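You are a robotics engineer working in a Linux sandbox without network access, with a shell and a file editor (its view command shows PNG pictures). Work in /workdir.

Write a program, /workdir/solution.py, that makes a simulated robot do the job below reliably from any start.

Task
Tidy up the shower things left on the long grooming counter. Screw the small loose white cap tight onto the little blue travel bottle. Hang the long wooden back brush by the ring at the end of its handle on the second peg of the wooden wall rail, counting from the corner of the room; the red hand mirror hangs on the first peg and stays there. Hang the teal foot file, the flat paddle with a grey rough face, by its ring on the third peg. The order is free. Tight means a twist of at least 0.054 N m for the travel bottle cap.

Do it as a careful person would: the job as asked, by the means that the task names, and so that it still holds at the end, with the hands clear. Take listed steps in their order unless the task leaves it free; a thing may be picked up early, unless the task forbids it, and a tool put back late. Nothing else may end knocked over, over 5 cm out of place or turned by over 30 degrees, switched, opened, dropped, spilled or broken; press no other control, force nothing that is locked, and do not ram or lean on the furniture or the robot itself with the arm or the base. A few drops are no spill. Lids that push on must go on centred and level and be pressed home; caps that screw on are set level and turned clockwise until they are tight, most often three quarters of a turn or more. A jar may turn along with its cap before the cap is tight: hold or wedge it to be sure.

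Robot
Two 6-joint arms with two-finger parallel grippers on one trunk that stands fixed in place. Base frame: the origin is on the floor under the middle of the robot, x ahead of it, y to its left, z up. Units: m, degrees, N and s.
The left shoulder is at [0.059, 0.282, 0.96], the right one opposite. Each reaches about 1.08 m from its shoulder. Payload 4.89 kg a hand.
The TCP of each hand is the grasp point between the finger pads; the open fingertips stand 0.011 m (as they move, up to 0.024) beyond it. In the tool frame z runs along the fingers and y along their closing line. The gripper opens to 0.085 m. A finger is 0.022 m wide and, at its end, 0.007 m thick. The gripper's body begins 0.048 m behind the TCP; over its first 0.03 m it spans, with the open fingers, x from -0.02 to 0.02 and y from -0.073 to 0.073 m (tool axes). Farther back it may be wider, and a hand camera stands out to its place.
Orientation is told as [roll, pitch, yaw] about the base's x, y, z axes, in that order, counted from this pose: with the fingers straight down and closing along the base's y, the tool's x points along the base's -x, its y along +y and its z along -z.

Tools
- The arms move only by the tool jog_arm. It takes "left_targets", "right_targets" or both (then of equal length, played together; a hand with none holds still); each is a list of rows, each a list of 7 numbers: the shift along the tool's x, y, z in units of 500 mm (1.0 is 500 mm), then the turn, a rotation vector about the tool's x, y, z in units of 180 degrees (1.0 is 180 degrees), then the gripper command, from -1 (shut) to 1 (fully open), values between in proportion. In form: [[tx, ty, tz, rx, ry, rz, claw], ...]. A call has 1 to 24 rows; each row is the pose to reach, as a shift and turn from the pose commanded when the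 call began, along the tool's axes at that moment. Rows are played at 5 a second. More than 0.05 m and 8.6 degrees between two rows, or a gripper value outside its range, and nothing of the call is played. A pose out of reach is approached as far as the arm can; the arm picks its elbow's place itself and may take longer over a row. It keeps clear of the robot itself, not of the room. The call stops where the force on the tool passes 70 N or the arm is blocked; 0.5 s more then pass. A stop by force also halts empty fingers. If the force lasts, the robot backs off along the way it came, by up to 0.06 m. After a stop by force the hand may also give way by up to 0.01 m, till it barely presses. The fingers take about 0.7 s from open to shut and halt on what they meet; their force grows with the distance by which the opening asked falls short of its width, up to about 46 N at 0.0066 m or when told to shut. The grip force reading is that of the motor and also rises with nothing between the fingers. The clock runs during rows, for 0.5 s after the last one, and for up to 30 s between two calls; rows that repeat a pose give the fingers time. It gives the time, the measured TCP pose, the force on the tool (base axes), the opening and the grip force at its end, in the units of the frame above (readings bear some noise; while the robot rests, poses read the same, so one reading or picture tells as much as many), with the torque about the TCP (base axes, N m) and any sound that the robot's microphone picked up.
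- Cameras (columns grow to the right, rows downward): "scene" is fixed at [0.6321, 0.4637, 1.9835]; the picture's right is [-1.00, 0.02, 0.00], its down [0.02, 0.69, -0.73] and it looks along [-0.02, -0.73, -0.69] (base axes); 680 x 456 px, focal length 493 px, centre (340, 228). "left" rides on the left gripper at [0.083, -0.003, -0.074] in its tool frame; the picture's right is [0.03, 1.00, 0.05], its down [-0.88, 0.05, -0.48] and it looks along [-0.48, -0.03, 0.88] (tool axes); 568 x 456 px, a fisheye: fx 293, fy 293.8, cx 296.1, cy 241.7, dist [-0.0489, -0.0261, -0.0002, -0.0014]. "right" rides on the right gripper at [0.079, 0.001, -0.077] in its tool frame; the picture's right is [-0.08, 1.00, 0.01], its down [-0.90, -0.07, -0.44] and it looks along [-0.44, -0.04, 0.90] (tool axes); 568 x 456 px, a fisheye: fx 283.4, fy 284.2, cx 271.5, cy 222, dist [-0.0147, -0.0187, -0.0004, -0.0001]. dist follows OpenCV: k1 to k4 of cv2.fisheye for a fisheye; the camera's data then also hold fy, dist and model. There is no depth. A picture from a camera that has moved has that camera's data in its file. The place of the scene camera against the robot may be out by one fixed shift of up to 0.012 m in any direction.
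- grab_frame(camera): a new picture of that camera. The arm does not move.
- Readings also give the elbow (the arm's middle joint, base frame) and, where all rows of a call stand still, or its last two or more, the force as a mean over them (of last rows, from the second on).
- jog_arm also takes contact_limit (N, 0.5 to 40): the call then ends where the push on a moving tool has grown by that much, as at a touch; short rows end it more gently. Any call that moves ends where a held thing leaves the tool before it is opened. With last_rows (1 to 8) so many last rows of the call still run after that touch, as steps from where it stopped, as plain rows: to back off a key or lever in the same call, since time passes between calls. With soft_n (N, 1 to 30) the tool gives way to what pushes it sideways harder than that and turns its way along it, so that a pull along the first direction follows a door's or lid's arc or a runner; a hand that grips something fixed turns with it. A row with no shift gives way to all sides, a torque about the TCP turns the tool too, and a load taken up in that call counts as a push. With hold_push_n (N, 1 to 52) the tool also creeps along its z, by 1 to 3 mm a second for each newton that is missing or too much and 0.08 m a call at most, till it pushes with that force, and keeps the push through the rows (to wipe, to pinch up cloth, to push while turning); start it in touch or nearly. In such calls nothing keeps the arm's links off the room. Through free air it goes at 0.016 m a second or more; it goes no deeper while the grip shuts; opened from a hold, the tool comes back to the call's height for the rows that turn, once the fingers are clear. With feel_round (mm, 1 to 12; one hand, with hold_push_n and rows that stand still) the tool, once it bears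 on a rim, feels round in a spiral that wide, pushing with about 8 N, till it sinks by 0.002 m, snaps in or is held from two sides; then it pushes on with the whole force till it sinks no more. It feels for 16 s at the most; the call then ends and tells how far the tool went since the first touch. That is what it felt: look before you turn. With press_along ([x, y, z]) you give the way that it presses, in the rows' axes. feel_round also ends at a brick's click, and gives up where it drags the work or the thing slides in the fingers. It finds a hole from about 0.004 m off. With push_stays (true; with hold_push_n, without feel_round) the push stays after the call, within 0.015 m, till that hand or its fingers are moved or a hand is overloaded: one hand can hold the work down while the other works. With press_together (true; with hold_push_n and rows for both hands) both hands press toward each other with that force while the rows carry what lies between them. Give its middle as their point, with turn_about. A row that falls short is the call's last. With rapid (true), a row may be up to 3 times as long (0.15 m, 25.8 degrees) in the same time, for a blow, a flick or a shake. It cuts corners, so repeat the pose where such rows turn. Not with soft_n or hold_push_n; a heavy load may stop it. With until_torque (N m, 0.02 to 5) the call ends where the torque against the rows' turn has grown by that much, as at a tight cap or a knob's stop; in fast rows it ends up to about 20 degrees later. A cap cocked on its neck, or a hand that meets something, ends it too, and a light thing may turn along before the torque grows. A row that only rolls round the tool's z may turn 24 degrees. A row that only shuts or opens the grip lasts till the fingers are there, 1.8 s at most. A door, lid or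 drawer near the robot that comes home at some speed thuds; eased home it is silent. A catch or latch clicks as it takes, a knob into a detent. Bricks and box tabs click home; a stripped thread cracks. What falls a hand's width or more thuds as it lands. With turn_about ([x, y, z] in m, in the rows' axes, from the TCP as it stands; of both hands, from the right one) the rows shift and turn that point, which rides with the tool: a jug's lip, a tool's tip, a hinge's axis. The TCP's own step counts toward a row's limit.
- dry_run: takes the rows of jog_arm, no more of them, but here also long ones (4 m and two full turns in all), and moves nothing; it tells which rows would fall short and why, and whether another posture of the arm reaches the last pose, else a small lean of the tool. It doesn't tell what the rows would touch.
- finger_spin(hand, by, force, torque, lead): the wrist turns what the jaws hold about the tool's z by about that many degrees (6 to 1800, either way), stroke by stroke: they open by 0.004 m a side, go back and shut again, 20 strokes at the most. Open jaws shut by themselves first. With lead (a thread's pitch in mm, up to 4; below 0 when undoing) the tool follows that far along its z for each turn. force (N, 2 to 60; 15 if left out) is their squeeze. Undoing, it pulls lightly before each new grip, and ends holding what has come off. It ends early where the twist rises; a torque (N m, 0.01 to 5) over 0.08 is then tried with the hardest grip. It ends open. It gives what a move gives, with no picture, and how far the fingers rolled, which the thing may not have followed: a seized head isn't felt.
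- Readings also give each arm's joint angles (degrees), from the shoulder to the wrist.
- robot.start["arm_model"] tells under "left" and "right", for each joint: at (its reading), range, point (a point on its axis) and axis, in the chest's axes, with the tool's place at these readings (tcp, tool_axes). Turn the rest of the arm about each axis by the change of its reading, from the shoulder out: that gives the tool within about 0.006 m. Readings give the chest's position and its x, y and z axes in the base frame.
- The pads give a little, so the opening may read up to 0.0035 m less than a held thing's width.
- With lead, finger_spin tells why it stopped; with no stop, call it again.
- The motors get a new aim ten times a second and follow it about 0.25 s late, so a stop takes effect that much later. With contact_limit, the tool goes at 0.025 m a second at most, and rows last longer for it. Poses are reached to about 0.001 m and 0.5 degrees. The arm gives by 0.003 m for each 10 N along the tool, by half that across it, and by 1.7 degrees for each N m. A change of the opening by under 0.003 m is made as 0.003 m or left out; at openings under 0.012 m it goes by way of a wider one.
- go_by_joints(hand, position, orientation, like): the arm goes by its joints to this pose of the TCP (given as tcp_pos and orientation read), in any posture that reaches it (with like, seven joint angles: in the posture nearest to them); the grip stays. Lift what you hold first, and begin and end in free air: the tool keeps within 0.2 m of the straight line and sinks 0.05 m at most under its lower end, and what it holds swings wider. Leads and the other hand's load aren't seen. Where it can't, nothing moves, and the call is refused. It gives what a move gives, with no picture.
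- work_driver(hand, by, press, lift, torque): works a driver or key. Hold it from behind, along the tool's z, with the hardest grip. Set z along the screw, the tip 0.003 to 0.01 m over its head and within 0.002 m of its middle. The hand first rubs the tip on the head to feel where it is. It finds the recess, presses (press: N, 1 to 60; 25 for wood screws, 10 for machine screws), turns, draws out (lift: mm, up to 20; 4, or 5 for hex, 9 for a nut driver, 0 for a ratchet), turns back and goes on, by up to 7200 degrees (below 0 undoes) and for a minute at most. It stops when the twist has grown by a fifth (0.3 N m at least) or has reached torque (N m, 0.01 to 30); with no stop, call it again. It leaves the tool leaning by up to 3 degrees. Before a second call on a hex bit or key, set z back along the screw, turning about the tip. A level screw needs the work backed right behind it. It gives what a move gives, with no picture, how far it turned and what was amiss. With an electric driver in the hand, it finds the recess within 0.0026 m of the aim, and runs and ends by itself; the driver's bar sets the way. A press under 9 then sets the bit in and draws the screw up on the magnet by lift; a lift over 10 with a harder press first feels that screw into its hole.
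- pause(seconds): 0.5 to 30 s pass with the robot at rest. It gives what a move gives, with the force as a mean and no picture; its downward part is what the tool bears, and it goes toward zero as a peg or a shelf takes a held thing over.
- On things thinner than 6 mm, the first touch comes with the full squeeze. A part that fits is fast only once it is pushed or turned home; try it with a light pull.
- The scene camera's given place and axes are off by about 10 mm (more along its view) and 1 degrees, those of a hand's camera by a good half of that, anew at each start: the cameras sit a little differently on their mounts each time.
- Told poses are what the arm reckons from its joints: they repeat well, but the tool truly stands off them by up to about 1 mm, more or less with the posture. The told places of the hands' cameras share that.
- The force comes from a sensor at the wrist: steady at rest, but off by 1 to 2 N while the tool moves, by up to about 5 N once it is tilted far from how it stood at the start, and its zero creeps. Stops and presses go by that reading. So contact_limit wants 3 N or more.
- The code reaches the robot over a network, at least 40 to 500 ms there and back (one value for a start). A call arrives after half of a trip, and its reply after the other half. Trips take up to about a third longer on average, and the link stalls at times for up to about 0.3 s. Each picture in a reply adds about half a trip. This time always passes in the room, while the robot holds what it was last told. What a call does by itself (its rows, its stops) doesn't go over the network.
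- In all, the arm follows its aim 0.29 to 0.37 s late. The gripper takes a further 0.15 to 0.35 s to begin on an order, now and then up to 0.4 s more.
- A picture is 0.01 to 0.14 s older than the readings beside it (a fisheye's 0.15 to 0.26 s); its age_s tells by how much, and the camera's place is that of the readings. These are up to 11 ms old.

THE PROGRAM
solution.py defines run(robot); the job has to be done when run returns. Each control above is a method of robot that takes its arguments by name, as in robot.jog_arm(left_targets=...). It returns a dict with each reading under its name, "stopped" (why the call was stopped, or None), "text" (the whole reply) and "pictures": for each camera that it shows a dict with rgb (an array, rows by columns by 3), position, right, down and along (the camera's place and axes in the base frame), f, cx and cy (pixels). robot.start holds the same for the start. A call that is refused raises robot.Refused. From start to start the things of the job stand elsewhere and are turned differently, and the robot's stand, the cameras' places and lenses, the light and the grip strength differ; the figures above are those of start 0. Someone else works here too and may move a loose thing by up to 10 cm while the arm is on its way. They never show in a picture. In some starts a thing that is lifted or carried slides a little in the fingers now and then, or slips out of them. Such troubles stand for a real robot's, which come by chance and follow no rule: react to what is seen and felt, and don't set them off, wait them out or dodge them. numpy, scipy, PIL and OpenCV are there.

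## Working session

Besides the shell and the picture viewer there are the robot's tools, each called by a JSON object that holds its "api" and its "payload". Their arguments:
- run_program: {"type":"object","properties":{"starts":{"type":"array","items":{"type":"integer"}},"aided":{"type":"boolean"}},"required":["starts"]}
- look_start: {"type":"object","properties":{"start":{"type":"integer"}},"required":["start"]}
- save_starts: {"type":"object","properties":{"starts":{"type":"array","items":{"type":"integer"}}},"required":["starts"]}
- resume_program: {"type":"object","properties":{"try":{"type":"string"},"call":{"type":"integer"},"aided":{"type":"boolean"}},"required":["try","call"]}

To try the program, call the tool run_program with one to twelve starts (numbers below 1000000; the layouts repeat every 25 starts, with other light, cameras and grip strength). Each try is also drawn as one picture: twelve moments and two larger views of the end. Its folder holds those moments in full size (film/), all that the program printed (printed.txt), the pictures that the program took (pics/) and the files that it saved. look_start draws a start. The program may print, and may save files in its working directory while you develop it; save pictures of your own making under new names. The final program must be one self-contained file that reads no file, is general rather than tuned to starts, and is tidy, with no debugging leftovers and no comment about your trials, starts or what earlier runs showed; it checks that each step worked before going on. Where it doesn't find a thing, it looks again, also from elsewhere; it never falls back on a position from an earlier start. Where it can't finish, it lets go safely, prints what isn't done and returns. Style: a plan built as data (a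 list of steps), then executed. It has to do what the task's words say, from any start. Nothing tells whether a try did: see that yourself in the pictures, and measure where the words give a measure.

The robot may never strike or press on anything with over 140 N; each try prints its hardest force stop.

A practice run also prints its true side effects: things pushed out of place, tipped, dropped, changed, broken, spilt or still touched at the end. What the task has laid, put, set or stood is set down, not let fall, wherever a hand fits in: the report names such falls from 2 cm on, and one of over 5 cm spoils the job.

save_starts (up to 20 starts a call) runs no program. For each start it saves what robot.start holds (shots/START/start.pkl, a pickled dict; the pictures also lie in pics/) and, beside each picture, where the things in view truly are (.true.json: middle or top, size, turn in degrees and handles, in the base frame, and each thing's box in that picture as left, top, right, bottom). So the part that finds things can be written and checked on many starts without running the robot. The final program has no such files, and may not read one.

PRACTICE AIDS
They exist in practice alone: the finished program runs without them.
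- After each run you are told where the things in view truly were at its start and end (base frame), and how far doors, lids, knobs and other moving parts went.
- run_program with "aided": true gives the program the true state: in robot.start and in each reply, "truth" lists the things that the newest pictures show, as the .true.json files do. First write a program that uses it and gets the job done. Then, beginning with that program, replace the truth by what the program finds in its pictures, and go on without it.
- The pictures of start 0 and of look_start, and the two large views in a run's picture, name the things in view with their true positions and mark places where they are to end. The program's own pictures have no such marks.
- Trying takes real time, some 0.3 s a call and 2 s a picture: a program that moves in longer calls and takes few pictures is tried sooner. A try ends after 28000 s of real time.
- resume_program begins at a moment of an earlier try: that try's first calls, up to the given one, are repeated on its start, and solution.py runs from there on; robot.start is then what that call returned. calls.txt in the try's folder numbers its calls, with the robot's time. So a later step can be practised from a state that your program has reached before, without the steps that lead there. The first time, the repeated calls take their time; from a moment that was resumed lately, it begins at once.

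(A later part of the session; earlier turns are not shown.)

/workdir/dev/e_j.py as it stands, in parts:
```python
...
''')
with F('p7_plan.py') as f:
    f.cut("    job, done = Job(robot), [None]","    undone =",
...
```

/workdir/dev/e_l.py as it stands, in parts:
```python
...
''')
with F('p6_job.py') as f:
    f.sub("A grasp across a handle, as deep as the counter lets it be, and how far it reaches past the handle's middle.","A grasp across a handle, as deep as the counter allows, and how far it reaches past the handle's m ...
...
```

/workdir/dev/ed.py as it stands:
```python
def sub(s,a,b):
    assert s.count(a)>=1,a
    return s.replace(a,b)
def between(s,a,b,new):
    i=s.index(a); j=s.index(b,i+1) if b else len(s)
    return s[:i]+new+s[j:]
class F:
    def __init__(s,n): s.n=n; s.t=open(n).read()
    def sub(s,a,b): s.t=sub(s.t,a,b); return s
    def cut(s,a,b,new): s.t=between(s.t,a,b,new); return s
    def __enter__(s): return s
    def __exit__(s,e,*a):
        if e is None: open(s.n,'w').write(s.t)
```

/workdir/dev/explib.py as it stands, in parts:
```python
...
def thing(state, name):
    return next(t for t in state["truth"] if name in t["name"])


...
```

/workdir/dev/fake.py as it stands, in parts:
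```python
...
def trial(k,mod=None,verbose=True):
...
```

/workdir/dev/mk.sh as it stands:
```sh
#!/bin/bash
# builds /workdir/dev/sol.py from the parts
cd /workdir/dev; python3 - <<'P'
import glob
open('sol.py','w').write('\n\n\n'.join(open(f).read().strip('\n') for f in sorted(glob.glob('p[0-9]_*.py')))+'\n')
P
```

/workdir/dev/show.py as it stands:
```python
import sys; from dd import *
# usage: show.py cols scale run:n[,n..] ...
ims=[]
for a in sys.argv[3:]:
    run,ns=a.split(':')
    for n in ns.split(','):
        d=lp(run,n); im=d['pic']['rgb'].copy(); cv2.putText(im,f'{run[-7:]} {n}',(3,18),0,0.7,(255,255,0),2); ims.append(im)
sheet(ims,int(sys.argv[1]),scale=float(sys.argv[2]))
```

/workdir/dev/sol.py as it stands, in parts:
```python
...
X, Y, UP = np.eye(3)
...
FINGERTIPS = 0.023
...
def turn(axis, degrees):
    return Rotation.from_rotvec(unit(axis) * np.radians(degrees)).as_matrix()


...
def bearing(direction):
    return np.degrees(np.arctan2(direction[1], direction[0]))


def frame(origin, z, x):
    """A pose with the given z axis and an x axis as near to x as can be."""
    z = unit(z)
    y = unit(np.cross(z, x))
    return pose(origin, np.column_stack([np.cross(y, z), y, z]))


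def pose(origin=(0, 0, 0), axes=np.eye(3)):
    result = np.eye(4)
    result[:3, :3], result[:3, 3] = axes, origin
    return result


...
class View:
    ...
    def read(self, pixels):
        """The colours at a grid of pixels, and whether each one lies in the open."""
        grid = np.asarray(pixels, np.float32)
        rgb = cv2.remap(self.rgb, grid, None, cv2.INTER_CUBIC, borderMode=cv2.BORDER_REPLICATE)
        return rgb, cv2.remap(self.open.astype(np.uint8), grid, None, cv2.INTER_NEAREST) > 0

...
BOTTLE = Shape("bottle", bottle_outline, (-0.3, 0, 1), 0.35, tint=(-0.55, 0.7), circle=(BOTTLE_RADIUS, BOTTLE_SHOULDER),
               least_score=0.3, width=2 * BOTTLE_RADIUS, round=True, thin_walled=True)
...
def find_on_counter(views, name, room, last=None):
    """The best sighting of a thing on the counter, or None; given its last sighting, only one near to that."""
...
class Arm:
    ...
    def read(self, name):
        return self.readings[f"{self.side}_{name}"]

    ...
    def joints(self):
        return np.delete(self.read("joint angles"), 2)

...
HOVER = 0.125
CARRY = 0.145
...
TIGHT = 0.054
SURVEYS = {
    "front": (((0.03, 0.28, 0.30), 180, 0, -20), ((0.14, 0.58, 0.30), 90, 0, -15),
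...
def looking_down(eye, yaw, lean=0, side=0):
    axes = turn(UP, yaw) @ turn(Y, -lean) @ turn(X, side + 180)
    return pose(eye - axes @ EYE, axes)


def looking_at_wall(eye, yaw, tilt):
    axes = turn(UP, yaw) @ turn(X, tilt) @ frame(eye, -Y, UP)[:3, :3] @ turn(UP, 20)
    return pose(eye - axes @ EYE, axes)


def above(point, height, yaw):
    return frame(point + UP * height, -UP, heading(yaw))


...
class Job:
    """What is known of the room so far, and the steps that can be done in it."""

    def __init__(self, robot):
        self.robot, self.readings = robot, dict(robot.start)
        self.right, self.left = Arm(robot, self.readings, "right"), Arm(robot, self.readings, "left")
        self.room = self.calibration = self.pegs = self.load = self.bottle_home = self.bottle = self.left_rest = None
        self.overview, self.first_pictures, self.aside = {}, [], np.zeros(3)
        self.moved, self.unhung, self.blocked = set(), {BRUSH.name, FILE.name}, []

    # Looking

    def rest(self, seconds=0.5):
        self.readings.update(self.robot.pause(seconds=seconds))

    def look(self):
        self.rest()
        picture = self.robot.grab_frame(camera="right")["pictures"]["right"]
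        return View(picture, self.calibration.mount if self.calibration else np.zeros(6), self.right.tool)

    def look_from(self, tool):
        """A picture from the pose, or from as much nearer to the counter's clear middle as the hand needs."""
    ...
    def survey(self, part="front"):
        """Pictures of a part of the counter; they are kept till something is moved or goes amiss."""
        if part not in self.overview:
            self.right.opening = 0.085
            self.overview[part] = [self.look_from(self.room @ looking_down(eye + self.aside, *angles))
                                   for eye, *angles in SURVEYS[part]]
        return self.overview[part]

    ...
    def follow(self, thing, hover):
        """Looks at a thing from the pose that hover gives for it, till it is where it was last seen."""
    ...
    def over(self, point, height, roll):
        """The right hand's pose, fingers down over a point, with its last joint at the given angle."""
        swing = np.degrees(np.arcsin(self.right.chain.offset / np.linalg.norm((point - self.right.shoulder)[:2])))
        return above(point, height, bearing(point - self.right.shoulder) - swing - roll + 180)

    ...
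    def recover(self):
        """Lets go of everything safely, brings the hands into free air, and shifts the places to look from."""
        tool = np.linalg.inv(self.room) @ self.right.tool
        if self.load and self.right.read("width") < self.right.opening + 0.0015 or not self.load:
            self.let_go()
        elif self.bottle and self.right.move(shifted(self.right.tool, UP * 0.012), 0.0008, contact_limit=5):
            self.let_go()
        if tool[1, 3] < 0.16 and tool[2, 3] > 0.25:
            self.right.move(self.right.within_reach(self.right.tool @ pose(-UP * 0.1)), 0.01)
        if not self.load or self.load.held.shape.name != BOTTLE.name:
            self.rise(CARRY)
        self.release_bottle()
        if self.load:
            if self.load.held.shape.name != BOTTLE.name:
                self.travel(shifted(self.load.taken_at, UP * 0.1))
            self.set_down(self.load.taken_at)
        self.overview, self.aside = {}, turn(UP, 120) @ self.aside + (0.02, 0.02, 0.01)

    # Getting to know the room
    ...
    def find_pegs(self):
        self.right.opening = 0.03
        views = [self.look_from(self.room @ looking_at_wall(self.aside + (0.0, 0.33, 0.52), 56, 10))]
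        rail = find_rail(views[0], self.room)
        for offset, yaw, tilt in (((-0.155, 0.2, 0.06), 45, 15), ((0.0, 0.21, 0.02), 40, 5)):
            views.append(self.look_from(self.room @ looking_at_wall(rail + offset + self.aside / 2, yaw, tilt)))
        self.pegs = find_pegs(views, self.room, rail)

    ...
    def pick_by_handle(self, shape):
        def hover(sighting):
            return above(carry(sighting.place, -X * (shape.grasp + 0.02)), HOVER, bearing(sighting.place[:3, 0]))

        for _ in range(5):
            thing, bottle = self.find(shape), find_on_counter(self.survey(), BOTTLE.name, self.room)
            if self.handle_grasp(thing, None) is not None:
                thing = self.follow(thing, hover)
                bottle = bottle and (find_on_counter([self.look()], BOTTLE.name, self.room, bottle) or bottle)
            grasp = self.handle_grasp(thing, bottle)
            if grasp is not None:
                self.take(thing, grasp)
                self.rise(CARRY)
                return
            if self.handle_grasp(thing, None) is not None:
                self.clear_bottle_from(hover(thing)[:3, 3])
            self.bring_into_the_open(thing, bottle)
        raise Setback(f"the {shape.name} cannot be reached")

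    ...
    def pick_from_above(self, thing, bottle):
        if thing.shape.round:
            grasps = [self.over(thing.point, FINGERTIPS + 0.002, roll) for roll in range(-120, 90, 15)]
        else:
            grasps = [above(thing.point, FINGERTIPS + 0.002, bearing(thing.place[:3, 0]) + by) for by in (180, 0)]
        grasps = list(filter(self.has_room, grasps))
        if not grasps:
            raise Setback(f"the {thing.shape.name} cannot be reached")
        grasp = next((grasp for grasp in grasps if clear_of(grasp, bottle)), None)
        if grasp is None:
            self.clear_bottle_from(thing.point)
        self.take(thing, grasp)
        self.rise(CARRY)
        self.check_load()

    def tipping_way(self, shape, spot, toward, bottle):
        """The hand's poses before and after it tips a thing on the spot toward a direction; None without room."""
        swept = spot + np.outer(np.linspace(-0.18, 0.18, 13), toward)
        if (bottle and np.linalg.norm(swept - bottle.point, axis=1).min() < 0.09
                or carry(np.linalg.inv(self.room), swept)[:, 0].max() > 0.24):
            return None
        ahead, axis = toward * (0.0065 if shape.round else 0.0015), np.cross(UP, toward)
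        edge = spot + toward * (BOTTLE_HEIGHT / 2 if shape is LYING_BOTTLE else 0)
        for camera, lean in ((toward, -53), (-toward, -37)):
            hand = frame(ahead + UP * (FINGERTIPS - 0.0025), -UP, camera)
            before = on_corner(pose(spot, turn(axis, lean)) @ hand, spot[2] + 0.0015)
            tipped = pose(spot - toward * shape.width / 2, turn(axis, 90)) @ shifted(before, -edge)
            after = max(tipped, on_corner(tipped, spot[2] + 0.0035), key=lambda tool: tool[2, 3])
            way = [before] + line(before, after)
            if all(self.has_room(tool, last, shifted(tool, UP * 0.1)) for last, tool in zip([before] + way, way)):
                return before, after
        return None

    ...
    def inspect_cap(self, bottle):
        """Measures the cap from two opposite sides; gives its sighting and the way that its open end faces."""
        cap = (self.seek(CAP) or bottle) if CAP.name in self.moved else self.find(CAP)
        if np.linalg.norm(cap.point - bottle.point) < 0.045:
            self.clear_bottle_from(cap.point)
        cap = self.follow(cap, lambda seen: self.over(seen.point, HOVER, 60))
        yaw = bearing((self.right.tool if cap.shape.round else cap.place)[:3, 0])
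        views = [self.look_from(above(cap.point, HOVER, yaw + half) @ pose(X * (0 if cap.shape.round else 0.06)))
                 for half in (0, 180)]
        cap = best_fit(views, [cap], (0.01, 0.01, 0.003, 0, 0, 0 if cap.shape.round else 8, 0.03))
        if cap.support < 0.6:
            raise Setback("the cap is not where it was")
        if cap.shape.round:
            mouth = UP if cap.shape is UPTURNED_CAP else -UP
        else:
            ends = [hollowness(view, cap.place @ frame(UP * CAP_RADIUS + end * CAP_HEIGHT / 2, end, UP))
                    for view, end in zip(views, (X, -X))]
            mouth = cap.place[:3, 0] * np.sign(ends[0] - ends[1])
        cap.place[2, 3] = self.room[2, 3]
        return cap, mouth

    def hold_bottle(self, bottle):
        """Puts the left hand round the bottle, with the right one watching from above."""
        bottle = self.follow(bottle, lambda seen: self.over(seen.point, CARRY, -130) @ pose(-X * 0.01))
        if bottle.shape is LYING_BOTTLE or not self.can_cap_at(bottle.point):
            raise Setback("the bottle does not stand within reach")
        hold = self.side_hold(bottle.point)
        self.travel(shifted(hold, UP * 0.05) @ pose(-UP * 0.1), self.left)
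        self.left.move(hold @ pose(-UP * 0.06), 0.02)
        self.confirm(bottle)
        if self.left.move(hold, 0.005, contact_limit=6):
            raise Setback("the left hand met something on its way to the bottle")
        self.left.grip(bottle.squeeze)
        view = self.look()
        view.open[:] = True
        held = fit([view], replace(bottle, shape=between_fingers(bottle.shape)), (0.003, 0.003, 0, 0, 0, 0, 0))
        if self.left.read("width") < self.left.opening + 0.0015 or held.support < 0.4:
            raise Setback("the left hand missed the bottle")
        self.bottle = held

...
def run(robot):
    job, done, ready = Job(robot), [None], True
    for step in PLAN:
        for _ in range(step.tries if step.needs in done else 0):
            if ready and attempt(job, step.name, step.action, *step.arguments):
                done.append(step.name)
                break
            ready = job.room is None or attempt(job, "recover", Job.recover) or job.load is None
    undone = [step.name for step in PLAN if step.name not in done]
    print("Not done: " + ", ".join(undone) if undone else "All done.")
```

```bash
cd /workdir; sed -n "540,556p" runs/027_start51/log.txt | cut -c1-200; echo; sed -n "278,326p" runs/027_start51/log.txt | grep -v "PIC\|seek" | cut -c1-200; sed -n "363,368p;406,411p;445,456p" runs/027_start51/log.txt | cut -c1-200;  cd dev; python3 show.py 3 0.8 027_start51:641,644,648
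```

```text
557 PIC close_bottle>put_cap_on>inspect_cap
558 1066.0 put_cap_on>inspect_cap>travel r  [699.2, -31.8, 994.0] q6 -84.5 F [-0.6, -0.1, 0.1] Mz -0.03 w 0.0372 0.5 
559 1067.8 put_cap_on>inspect_cap>travel r  [699.1, -31.9, 993.8] q6 -120.1 F [-1.1, 0.0, -0.3] Mz 0.0 w 0.0372 0.1 
561 PIC close_bottle>put_cap_on>inspect_cap
   = best_fit CAP [699.6, -31.9, 867.9] yaw 0.0 size 1.000 support 0.96 in hand [-0.5, 0.2, 126.1] 0.0s
562 1070.5 pick_from_above>take>travel r  [699.4, -31.9, 994.0] q6 -120.1 F [-0.4, -0.1, 0.1] Mz 0.01 w 0.0372 0.0 
563 1072.0 put_cap_on>pick_from_above>take r  [699.4, -31.5, 943.9] q6 -120.1 F [-1.1, 0.0, 0.5] Mz 0.01 w 0.0372 0.1 
565 PIC pick_from_above>take>confirm
   = fit CAP [699.9, -32.2, 868.9] yaw 0.0 size 0.989 support 0.99 in hand [0.9, 0.3, 75.0] 0.0s
566 1077.0 put_cap_on>pick_from_above>take r {'contact_limit': 5} [699.6, -31.8, 894.0] q6 -119.7 F [-1.1, 0.1, 0.2] Mz 0.0 w 0.0372 0.1 
567 1078.8 pick_from_above>take>grip r  [699.6, -31.8, 894.0] q6 -119.7 F [-0.8, 0.1, 0.2] Mz 0.01 w 0.0204 95.8 
568 1081.8 pick_from_above>rise>glide r  [699.3, -32.0, 1013.4] q6 -119.7 F [-1.0, 0.0, -1.1] Mz 0.01 w 0.0204 95.7 
      TRUE ottle cap [700.0, -32.0, 994.0] (4.0, 0) in hand [0.6, -0.5, 19.4]
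569 1084.9 hold_bottle>follow>travel r  [612.4, -276.2, 1014.2] q6 -129.1 F [-0.9, 0.2, 0.1] Mz 0.01 w 0.0144 89.4 
      TRUE ottle cap [610.0, -277.0, 1042.0] (20.0, 19) in hand [-0.9, 2.3, -27.8]
      TRUE ottle cap [610.0, -276.0, 1042.0] (20.0, 19) in hand [-1.4, 2.0, -27.6]
571 PIC put_cap_on>hold_bottle>follow

   = best_fit foot file [712.0, -207.6, 1050.7] yaw -91.6 size 0.995 support 1.00 in hand [59.7, -0.3, 18.8] 0.0s
284 512.2 hang>travel r  [699.2, -369.0, 1297.1] q6 -166.2 F [2.0, 3.7, -1.9] Mz -0.58 w 0.0168 95.7 
      TRUE foot file [711.0, -383.0, 1271.0] (134.0, 85) in hand [-23.1, 0.3, 22.0]
285 513.9 hang r  [776.3, -442.8, 1298.1] q6 -165.8 F [1.3, 2.9, -1.1] Mz -0.41 w 0.0 76.9 heard: thud, thud | stopped in row 5 (right hand): the held thing left the tool
      TRUE foot file [866.0, -483.0, 896.0] (-152.0, 14) in hand [-386.3, -49.7, 140.1]
!!!! hang the foot file: stopped in row 5 (right hand): the held thing left the tool; the commanded pose is now the measured one
286 515.5 recover>let_go>grip r  [776.6, -442.7, 1298.1] q6 -165.9 F [0.9, 3.0, -1.5] Mz -0.36 w 0.036 0.1 
      TRUE foot file [865.0, -482.0, 896.0] (-151.0, 15) in hand [-386.6, -49.1, 138.6]
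287 518.4 recover r  [720.6, -361.1, 1312.3] q6 -165.0 F [1.9, 3.3, -1.3] Mz -0.53 w 0.036 0.0 
   = find_on_counter None
   = find_fallen FILE [936.2, -442.9, 913.2] yaw 28.6 size 1.000 support 0.85 in hand [78.7, 491.9, 218.9] 5.6s
   = find_on_counter BOTTLE [618.0, -283.8, 868.9] yaw 0.0 size 1.001 support 0.93 in hand [-220.6, 339.3, 93.7] 2.1s
331 599.3 bring_into_the_open>take>travel r  [862.0, -166.8, 1034.3] q6 -15.7 F [0.2, 1.6, -1.5] Mz -0.08 w 0.0365 0.0 
332 604.6 bring_into_the_open>take>travel r  [889.3, -400.1, 1017.9] q6 122.4 F [0.5, 1.5, -1.6] Mz -0.05 w 0.0365 0.2 
333 606.7 bring_into_the_open>take>travel r  [886.4, -460.9, 1014.0] q6 158.3 F [0.5, 1.6, -1.6] Mz -0.06 w 0.0365 0.0 
334 608.1 pick_by_handle>bring_into_the_open>take r  [885.3, -460.0, 963.3] q6 159.0 F [-0.1, 1.5, -0.8] Mz -0.01 w 0.0365 0.4 
335 611.3 pick_by_handle>bring_into_the_open>take r {'contact_limit': 5} [886.3, -461.0, 928.0] q6 159.0 F [0.4, 1.7, -2.5] Mz -0.04 w 0.0365 0.1 stopped in row 12 (right hand): the force on the tool 
      TRUE foot file [865.0, -483.0, 895.0] (-152.0, 14) in hand [-21.7, -7.6, 38.7]
!!!! hang the foot file: the fingers met something beside the foot file
383 702.6 bring_into_the_open>take>travel r  [896.5, -396.3, 1021.3] q6 114.0 F [0.5, 1.0, -1.3] Mz -0.08 w 0.0355 0.0 
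384 704.7 bring_into_the_open>take>travel r  [893.3, -457.6, 1017.8] q6 149.8 F [0.1, 1.4, -1.1] Mz -0.04 w 0.0355 0.0 
385 706.1 pick_by_handle>bring_into_the_open>take r  [894.0, -457.9, 966.6] q6 149.8 F [0.6, 1.0, -1.1] Mz -0.06 w 0.0355 0.0 
386 709.4 pick_by_handle>bring_into_the_open>take r {'contact_limit': 5} [894.0, -458.6, 928.9] q6 149.4 F [0.6, 0.2, -0.1] Mz -0.05 w 0.0355 0.0 stopped in row 13 (right hand): the force on the tool 
      TRUE foot file [865.0, -484.0, 895.0] (-153.0, 14) in hand [-37.6, -5.4, 34.5]
!!!! hang the foot file: the fingers met something beside the foot file
434 800.3 bring_into_the_open>take>travel r  [893.8, -391.2, 1022.1] q6 110.2 F [0.0, 1.5, -0.9] Mz -0.08 w 0.0355 0.3 
435 802.4 bring_into_the_open>take>travel r  [889.3, -452.4, 1016.6] q6 145.5 F [0.4, 1.5, -0.7] Mz -0.06 w 0.0355 0.4 
436 803.9 pick_by_handle>bring_into_the_open>take r  [890.2, -452.5, 967.2] q6 145.4 F [0.5, 1.3, -0.6] Mz -0.03 w 0.0355 0.0 
437 807.2 pick_by_handle>bring_into_the_open>take r {'contact_limit': 5} [890.8, -452.8, 927.8] q6 145.4 F [0.6, 0.7, -0.1] Mz -0.06 w 0.0355 0.0 stopped in row 13 (right hand): the force on the tool 
      TRUE foot file [862.0, -479.0, 895.0] (-149.0, 14) in hand [-38.1, -3.5, 33.6]
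!!!! hang the foot file: the fingers met something beside the foot file
481 878.5 find>seek>travel r  [766.8, 52.6, 1062.8] q6 -153.1 F [1.0, 1.2, -0.4] Mz -0.12 w 0.0852 0.0 
483 PIC pick_by_handle>find>seek
   = find_fallen FILE [928.4, -428.0, 912.8] yaw 33.2 size 1.000 support 0.85 in hand [75.3, 475.9, 216.6] 6.1s
   = find_on_counter BOTTLE [618.0, -283.7, 868.9] yaw 0.0 size 0.995 support 0.88 in hand [-218.2, 340.2, 96.3] 2.1s
484 893.6 bring_into_the_open>take>travel r  [857.8, -166.4, 1035.7] q6 -19.9 F [0.6, 1.2, -0.6] Mz -0.1 w 0.0365 0.1 
485 898.9 bring_into_the_open>take>travel r  [876.2, -397.8, 1015.7] q6 114.0 F [0.4, 1.5, -1.1] Mz -0.05 w 0.0365 0.1 
486 901.0 bring_into_the_open>take>travel r  [871.1, -458.7, 1012.7] q6 149.0 F [0.4, 1.3, -0.7] Mz -0.05 w 0.0365 0.4 
487 902.4 pick_by_handle>bring_into_the_open>take r  [870.6, -458.1, 962.1] q6 149.0 F [-0.1, 1.1, -0.7] Mz 0.0 w 0.0365 0.0 
488 905.9 pick_by_handle>bring_into_the_open>take r {'contact_limit': 5} [870.8, -458.5, 911.8] q6 149.0 F [0.3, 0.8, -0.3] Mz -0.03 w 0.0365 0.1 
489 907.7 bring_into_the_open>take>grip r  [871.6, -459.1, 916.5] q6 149.1 F [1.0, -0.9, 7.0] Mz -0.03 w 0.0197 95.8 
      TRUE foot file [862.0, -474.0, 897.0] (-148.0, 14) in hand [-11.3, -0.2, 23.8]
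490 910.4 bring_into_the_open>rise>glide r  [871.2, -458.5, 1009.8] q6 148.9 F [0.1, 0.3, -1.6] Mz -0.03 w 0.0192 95.6 
```

View /workdir/pics/z.png

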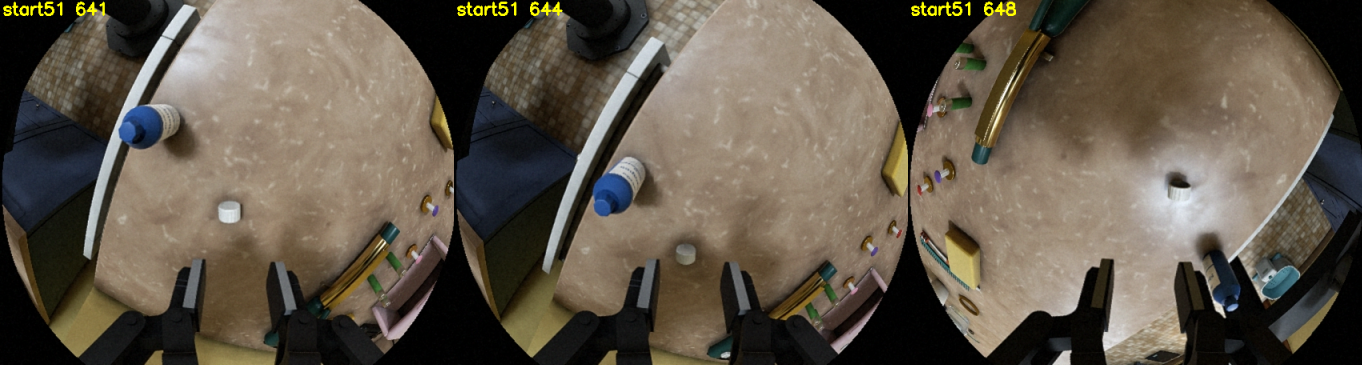

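```bash
cd /workdir/dev; grep -n "aside" p6_job.py | cut -c1-150; cat > e_m.py <<'E'
from ed import F
with F('p6_job.py') as f:
    f.sub('''SURVEYS = {''','''ASIDES = (0.0, 0.0, 0.0), (0.02, 0.02, 0.01), (-0.01, 0.03, 0.03), (0.02, -0.01, 0.02), (-0.02, 0.0, 0.04)
SURVEYS = {''')
    f.sub("self.overview, self.first_pictures, self.aside = {}, [], np.zeros(3)","self.overview, self.first_pictures, self.retry = {}, [], 0")
    f.sub('''    # Looking

''','''    def in_turn(self, *choices):
        """The choices, with another one first at each new try of a step."""
        return np.roll(choices, -self.retry, axis=0)

    # Looking

''')
    f.sub("looking_down(eye + self.aside, *angles))","looking_down(eye + self.in_turn(*ASIDES)[0], *angles))")
    f.sub('''"""Lets go of everything safely, brings the hands into free air, and shifts the places to look from."""
        tool = np.linalg.inv(self.room) @ self.right.tool
''','''"""Lets go of everything safely and brings the hands into free air."""
        tool, self.overview = np.linalg.inv(self.room) @ self.right.tool, {}
''')
    f.sub('''        self.overview, self.aside = {}, turn(UP, 120) @ self.aside + (0.02, 0.02, 0.01)
''','')
    f.sub('''        self.right.opening = 0.03
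        views = [self.look_from(self.room @ looking_at_wall(self.aside + (0.0''','''        self.right.opening, aside = 0.03, self.in_turn(*ASIDES)[0]
        views = [self.look_from(self.room @ looking_at_wall(aside + (0.0''')
    f.sub("offset + self.aside / 2","offset + aside / 2")
    f.sub('''            grasps = [self.over(thing.point, FINGERTIPS + 0.002, roll) for roll in range(-120, 90, 15)]
        else:
            grasps = [above(thing.point, FINGERTIPS + 0.002, bearing(thing.place[:3, 0]) + by) for by in (180, 0)]
''','''            rolls = sorted(range(-135, 91, 15), key=lambda roll: abs(roll - self.right.joints[5]))
            grasps = [self.over(thing.point, FINGERTIPS + 0.002, roll) for roll in rolls]
        else:
            yaws = bearing(thing.place[:3, 0]) + self.in_turn(180, 0)
            grasps = [above(thing.point, FINGERTIPS + 0.002, yaw) for yaw in yaws]
''')
    f.sub('''        for camera, lean in ((toward, -53), (-toward, -37)):
            hand = frame(ahead + UP * (FINGERTIPS - 0.0025), -UP, camera)
''','''        for camera_side, lean in self.in_turn((1, -53), (-1, -37)):
            hand = frame(ahead + UP * (FINGERTIPS - 0.0025), -UP, toward * camera_side)
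''')
    f.sub("self.over(seen.point, HOVER, 60))","self.over(seen.point, HOVER, self.in_turn(60, 90, 120)[0]))")
    f.sub('''        views = [self.look_from(above(cap.point, HOVER, yaw + half) @ pose(X * (0 if cap.shape.round else 0.06)))
                 for half in (0, 180)]
''','''        away = 0 if cap.shape.round else self.in_turn(0.06, 0.025)[0]
        views = [self.look_from(above(cap.point, HOVER, yaw + half) @ pose(X * away)) for half in (0, 180)]
''')
    f.sub("if cap.support < 0.6:","if cap.support < 0.42:")
    f.sub("self.follow(bottle, lambda seen: self.over(seen.point, CARRY, -130) @ pose(-X * 0.01))",
          "self.follow(bottle, lambda seen: self.over(seen.point, CARRY, roll) @ pose(-X * 0.01))")
    f.sub('''right one watching from above."""
''','''right one watching from above."""
        roll = self.in_turn(-130, -155, -105)[0]
''')
with F('p7_plan.py') as f:
    f.sub('''        for _ in range(step.tries if step.needs in done else 0):
''','''        for retry in range(step.tries if step.needs in done else 0):
            job.retry = retry
''')
E
python3 e_m.py; ./mk.sh; grep -n "aside" sol.py | cut -c1-140;  awk 'length>120{print FILENAME":"FNR": "length}' sol.py; grep -n "fit BOTTLE\|hold_bottle>follow" -A1 ../runs/027_start*/log.txt | grep -o "\(fit\|find_on_counter\) [A-Z_]* .*support [0-9.]*" | awk '{print $1,$NF}' | sort | awk '{a[$1]=a[$1]" "$2} END{for(k in a)print k,a[k]}'; grep -h "fit CAP\|best_fit CAP" ../runs/02[4-7]_start*/log.txt | grep -o "[a-z_]*fit CAP\|support [0-9.]*" | paste - - | awk '{print $1,$NF}' | sort | awk '{a[$1]=a[$1]" "$2} END{for(k in a)print k,a[k]}'
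```

```text
65:        self.overview, self.first_pictures, self.aside = {}, [], np.zeros(3)
92:            self.overview[part] = [self.look_from(self.room @ looking_down(eye + self.aside, *angles))
234:        self.overview, self.aside = {}, turn(UP, 120) @ self.aside + (0.02, 0.02, 0.01)
290:        views = [self.look_from(self.room @ looking_at_wall(self.aside + (0.0, 0.33, 0.52), 56, 10))]
293:            views.append(self.look_from(self.room @ looking_at_wall(rail + offset + self.aside / 2, yaw, tilt)))
378:        for lean, aside in itertools.product(range(14, 55, 5), (0, 15, -15, 30, -30)):
379:            press = frame(head, turn(heading(toward + aside + 90), lean) @ -UP, UP) @ pose(-UP * FINGERTIPS)
1202:        self.right.opening, aside = 0.03, self.in_turn(*ASIDES)[0]
1203:        views = [self.look_from(self.room @ looking_at_wall(aside + (0.0, 0.33, 0.52), 56, 10))]
1206:            views.append(self.look_from(self.room @ looking_at_wall(rail + offset + aside / 2, yaw, tilt)))
1291:        for lean, aside in itertools.product(range(14, 55, 5), (0, 15, -15, 30, -30)):
1292:            press = frame(head, turn(heading(toward + aside + 90), lean) @ -UP, UP) @ pose(-UP * FINGERTIPS)
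fit  0.61 0.68 0.72 0.77 0.83 0.85 0.89 0.90 0.93 0.94 0.96 0.97 0.97 0.98
find_on_counter  0.76 0.79 0.94 0.94 0.94 0.96 0.96 0.96 0.96 0.97 0.99
best_fit  0.87 0.88 0.88 0.90 0.92 0.94 0.95 0.95 0.95 0.95 0.95 0.96 0.96 0.97 0.97 0.97 0.97 0.97 0.97 0.98 0.98 0.98 0.98 0.98 0.98 0.98 0.99 0.99 0.99 0.99 0.99 0.99 0.99 0.99 0.99 1.00 1.00 1.00 1.00 1.00 1.00
fit  0.72 0.76 0.88 0.91 0.91 0.92 0.92 0.93 0.93 0.94 0.94 0.94 0.95 0.96 0.96 0.96 0.97 0.98 0.98 0.98 0.99 1.00 1.00 1.00 1.00 1.00 1.00 1.00 1.00 1.00 1.00 1.00 1.00 1.00 1.00 1.00 1.00 1.00 1.00 1.00 1.00 1.00 1.00 1.00 1.00 1.00 1.00 1.00 1.00
```

```bash
cd /workdir; cat > dev/t44.py <<'E'
import glob,re,sys,collections,numpy as np
S=collections.defaultdict(list)
for f in sorted(glob.glob(f'/workdir/runs/{sys.argv[1]}_start*/log.txt')):
    L=open(f).read().split('\n'); who=None; last=None
    for i,l in enumerate(L):
        m=re.match(r'(\d+) PIC (.*)',l)
        if m: who=m.group(2).split('>'); n=m.group(1)
        m=re.match(r'   = (\w+) ([\w ]+?) \[.*support ([\d.]+)',l)
        if m: S[(who[-2] if who[-1]=='measure_ring' else '',who[-1],m.group(1),m.group(2))].append((float(m.group(3)),f.split('/')[-2][:3]+'_'+f.split('start')[1][:-8]+':'+n))
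for k,v in sorted(S.items()):
    v.sort(); print(' '.join(k),len(v),'med',v[len(v)//2][0],' '.join('%.2f(%s)'%x for x in v[:3]))
E
python3 dev/t44.py '02[4-7]'; grep -h "hangs_on" runs/02[4-7]_start*/log.txt | sort | uniq -c
```

```text
 carry_bottle find_on_counter BOTTLE 4 med 0.99 0.96(027_4:186) 0.99(026_3:213) 0.99(026_4:1031)
 carry_bottle find_on_counter CAPPED_BOTTLE 6 med 0.93 0.89(026_4:1134) 0.90(027_4:289) 0.91(027_53:287)
 close_bottle find_on_counter CAPPED_BOTTLE 37 med 0.92 0.77(024_11:295) 0.85(025_36:207) 0.88(027_53:258)
 confirm fit BOTTLE 42 med 0.9 0.61(025_36:170) 0.61(027_53:221) 0.63(024_11:258)
 confirm fit BRUSH 60 med 0.82 0.19(027_51:153) 0.64(025_35:139) 0.64(026_1:235)
 confirm fit CAP 41 med 1.0 0.91(024_1:415) 0.91(025_7:513) 0.92(024_7:593)
 confirm fit CAPPED_BOTTLE 8 med 0.93 0.72(024_6:699) 0.76(024_1:426) 0.88(027_53:277)
 confirm fit FILE 86 med 0.82 0.00(024_2:240) 0.00(027_10:232) 0.00(027_4:110)
 confirm fit LYING_CAP 8 med 0.74 0.45(024_8:335) 0.62(024_8:267) 0.66(024_13:268)
 confirm fit UPTURNED_CAP 2 med 1.0 0.95(024_9:335) 1.00(024_9:300)
 find_pegs find_on_counter BOTTLE 38 med 0.97 0.79(024_8:54) 0.80(026_8:59) 0.80(027_8:59)
 find_pegs find_on_counter BRUSH 38 med 0.75 0.59(024_1:54) 0.61(026_1:59) 0.63(027_62:59)
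 follow find_on_counter BOTTLE 44 med 0.96 0.68(024_11:253) 0.68(025_36:165) 0.74(027_53:216)
 follow find_on_counter BRUSH 63 med 0.83 0.64(026_1:229) 0.68(025_31:183) 0.68(025_35:133)
 follow find_on_counter CAP 42 med 0.97 0.83(027_51:910) 0.87(024_7:582) 0.90(025_7:502)
 follow find_on_counter CAPPED_BOTTLE 8 med 0.91 0.67(024_6:695) 0.72(024_1:421) 0.88(027_53:273)
 follow find_on_counter FILE 86 med 0.94 0.72(026_8:3683) 0.85(026_13:260) 0.86(024_12:498)
 follow find_on_counter LYING_BOTTLE 3 med 0.72 0.66(025_35:216) 0.72(024_5:159) 0.74(024_5:182)
 follow find_on_counter LYING_CAP 27 med 0.94 0.89(027_51:722) 0.89(027_51:961) 0.90(027_51:800)
 follow find_on_counter UPTURNED_CAP 2 med 0.98 0.97(024_9:323) 0.98(024_9:288)
 inspect_cap best_fit CAP 41 med 0.98 0.87(024_7:589) 0.88(024_1:411) 0.88(025_7:509)
 inspect_cap best_fit LYING_CAP 21 med 0.52 0.51(027_51:807) 0.51(027_51:994) 0.52(027_51:648)
 inspect_cap best_fit UPTURNED_CAP 2 med 0.99 0.97(024_9:330) 0.99(024_9:295)
 pick_by_handle find_on_counter BOTTLE 35 med 0.9 0.59(024_1:340) 0.64(027_59:106) 0.66(025_37:199)
 pick_by_handle find_on_counter LYING_BOTTLE 3 med 0.46 0.45(027_53:107) 0.46(027_53:132) 0.56(027_51:65)
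 seek find_fallen BRUSH 130 med 0.78 0.66(026_13:179) 0.68(024_1:208) 0.69(024_1:172)
 seek find_fallen FILE 63 med 0.92 0.84(024_0:478) 0.85(024_0:523) 0.85(027_51:330)
 seek find_on_counter BOTTLE 201 med 0.98 0.78(026_1:226) 0.80(024_8:102) 0.80(026_1:125)
 seek find_on_counter BRUSH 5 med 0.67 0.48(024_1:316) 0.66(024_7:123) 0.67(024_12:285)
 seek find_on_counter FILE 2 med 0.97 0.95(024_0:388) 0.97(024_2:140)
 seek find_on_counter LYING_BOTTLE 1 med 0.78 0.78(025_35:129)
 survey find_on_counter BOTTLE 228 med 0.97 0.64(027_55:127) 0.64(027_55:169) 0.64(027_55:169)
 survey find_on_counter BRUSH 15 med 0.76 0.50(026_1:196) 0.52(026_13:149) 0.62(026_4:200)
 survey find_on_counter CAP 44 med 0.98 0.84(027_51:903) 0.86(027_51:822) 0.87(027_51:663)
 survey find_on_counter CAPPED_BOTTLE 14 med 0.85 0.61(024_6:692) 0.61(024_6:692) 0.80(027_53:270)
 survey find_on_counter FILE 65 med 0.94 0.80(026_13:221) 0.81(025_36:104) 0.85(024_13:110)
 survey find_on_counter LYING_BOTTLE 4 med 0.75 0.73(024_5:156) 0.75(024_5:179) 0.75(025_35:213)
 survey find_on_counter LYING_CAP 19 med 0.92 0.81(024_13:254) 0.85(027_51:744) 0.86(027_51:796)
 survey find_on_counter UPTURNED_CAP 2 med 0.94 0.91(024_9:285) 0.94(024_9:320)
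hang measure_ring best_fit back brush 50 med 1.0 0.86(024_6:71) 0.86(025_7:133) 0.87(024_0:135)
hang measure_ring best_fit foot file 54 med 1.0 0.86(024_12:511) 0.86(025_2:267) 0.88(025_0:203)
thread measure_ring best_fit back brush 37 med 0.95 0.85(024_2:75) 0.85(027_62:80) 0.86(024_7:144)
thread measure_ring best_fit foot file 39 med 0.95 0.59(025_2:271) 0.89(026_10:985) 0.90(024_1:380)
    138    = hangs_on True
```

```bash
cd /workdir; grep -h -B6 "= find_on_counter LYING_BOTTLE" runs/027_start53/log.txt runs/027_start51/log.txt | grep "= find" | cut -c1-150; grep -h "TRUE oo bottle" runs/027_start53/log.txt | head -1;  grep -h "TRUE oo bottle" runs/027_start51/log.txt | head -1; cd dev; python3 show.py 3 0.7 027_start53:107 027_start51:65 027_start55:127
```

```text
   = find_on_counter BOTTLE [910.9, -99.0, 866.8] yaw 0.0 size 0.973 support 0.98 in hand [-108.4, -105.5, 220.0] 1.7s
   = find_on_counter FILE [727.7, -165.3, 871.2] yaw 83.7 size 0.994 support 0.94 in hand [80.8, -0.5, 125.6] 0.3s
   = find_on_counter LYING_BOTTLE [949.7, -93.2, 866.8] yaw 1.7 size 1.000 support 0.45 in hand [175.7, 212.7, 130.7] 0.8s
   = find_on_counter BOTTLE [910.8, -99.1, 866.8] yaw 0.0 size 0.974 support 0.98 in hand [-92.2, -82.8, 229.2] 1.1s
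   = find_on_counter FILE [753.4, -220.2, 871.2] yaw 88.9 size 0.994 support 0.91 in hand [70.4, 1.4, 124.6] 0.2s
   = find_on_counter LYING_BOTTLE [939.8, -108.5, 866.8] yaw 169.5 size 1.000 support 0.46 in hand [184.1, 186.6, 129.0] 0.3s
   = find_on_counter BOTTLE [618.1, -283.9, 868.9] yaw 0.0 size 0.995 support 0.97 in hand [-356.0, 322.3, -233.5] 1.7s
   = find_on_counter BRUSH [805.0, -110.5, 873.4] yaw 90.6 size 1.006 support 0.86 in hand [101.0, -0.6, 124.3] 0.5s
   = find_on_counter LYING_BOTTLE [566.5, -356.0, 868.9] yaw -84.9 size 1.000 support 0.56 in hand [-141.5, -242.0, 129.7] 1.1s
      TRUE oo bottle [910.0, -99.0, 906.0] (174.0, 0) in hand [-595.4, 129.2, 550.5]
      TRUE oo bottle [618.0, -284.0, 908.0] (146.0, 0) in hand [-330.4, 90.8, 513.9]
```

View /workdir/pics/z.png

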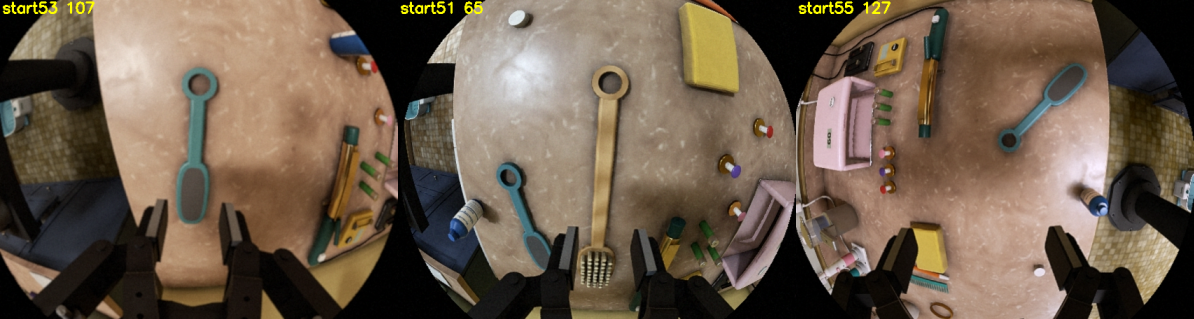

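```bash
cd /workdir/dev; python3 - <<'E'
from ed import F
with F('p6_job.py') as f:
    f.sub('''                bottle = bottle and (find_on_counter([self.look()], BOTTLE.name, self.room, bottle) or bottle)
''','''                again = bottle and find_on_counter([self.look()], BOTTLE.name, self.room, bottle)
                bottle = again if again and again.shape.round else bottle
''')
E
./mk.sh
cat > t45.py <<'E'
import fake,sol,sys,numpy as np
from multiprocessing import Pool
def one(a):
    k,r=a
    fake.Job.in_turn=lambda s,*c:np.roll(c,-r,axis=0)
    F,out=fake.trial(k,None,False)
    return f'{k} r{r} q5 {F.q5:.0f} apart {F.apart:.2f} {min(list(F.worst.values())[1:])} {[o for o in dict.fromkeys(out) if "turn" not in o]}'
for r in Pool(2).imap(one,[(k,1+k%4) for k in range(14)]): print(r[:200])
E
python3 t45.py; cat sol.py wrap.py > ../solution.py
```

```text
0 r1 q5 151 apart 0.18 0.005 ['All done.']
1 r2 q5 150 apart 0.18 -0.001 ['All done.']
2 r3 q5 150 apart 0.18 0.027 ['All done.']
3 r4 q5 150 apart 0.18 -0.012 ['carry 0.066', 'All done.']
4 r1 q5 150 apart 0.18 0.009 ['carry 0.060', 'All done.']
5 r2 q5 151 apart 0.18 0.006 ['All done.']
6 r3 q5 150 apart 0.18 0.005 ['All done.']
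7 r4 q5 151 apart 0.18 0.001 ['All done.']
8 r1 q5 151 apart 0.18 0.005 ['All done.']
9 r2 q5 150 apart 0.18 0.004 ['All done.']
10 r3 q5 151 apart 0.18 0.003 ['All done.']
11 r4 q5 150 apart 0.18 0.003 ['All done.']
12 r1 q5 150 apart 0.18 0.005 ['All done.']
13 r2 q5 151 apart 0.18 0.031 ['All done.']
```

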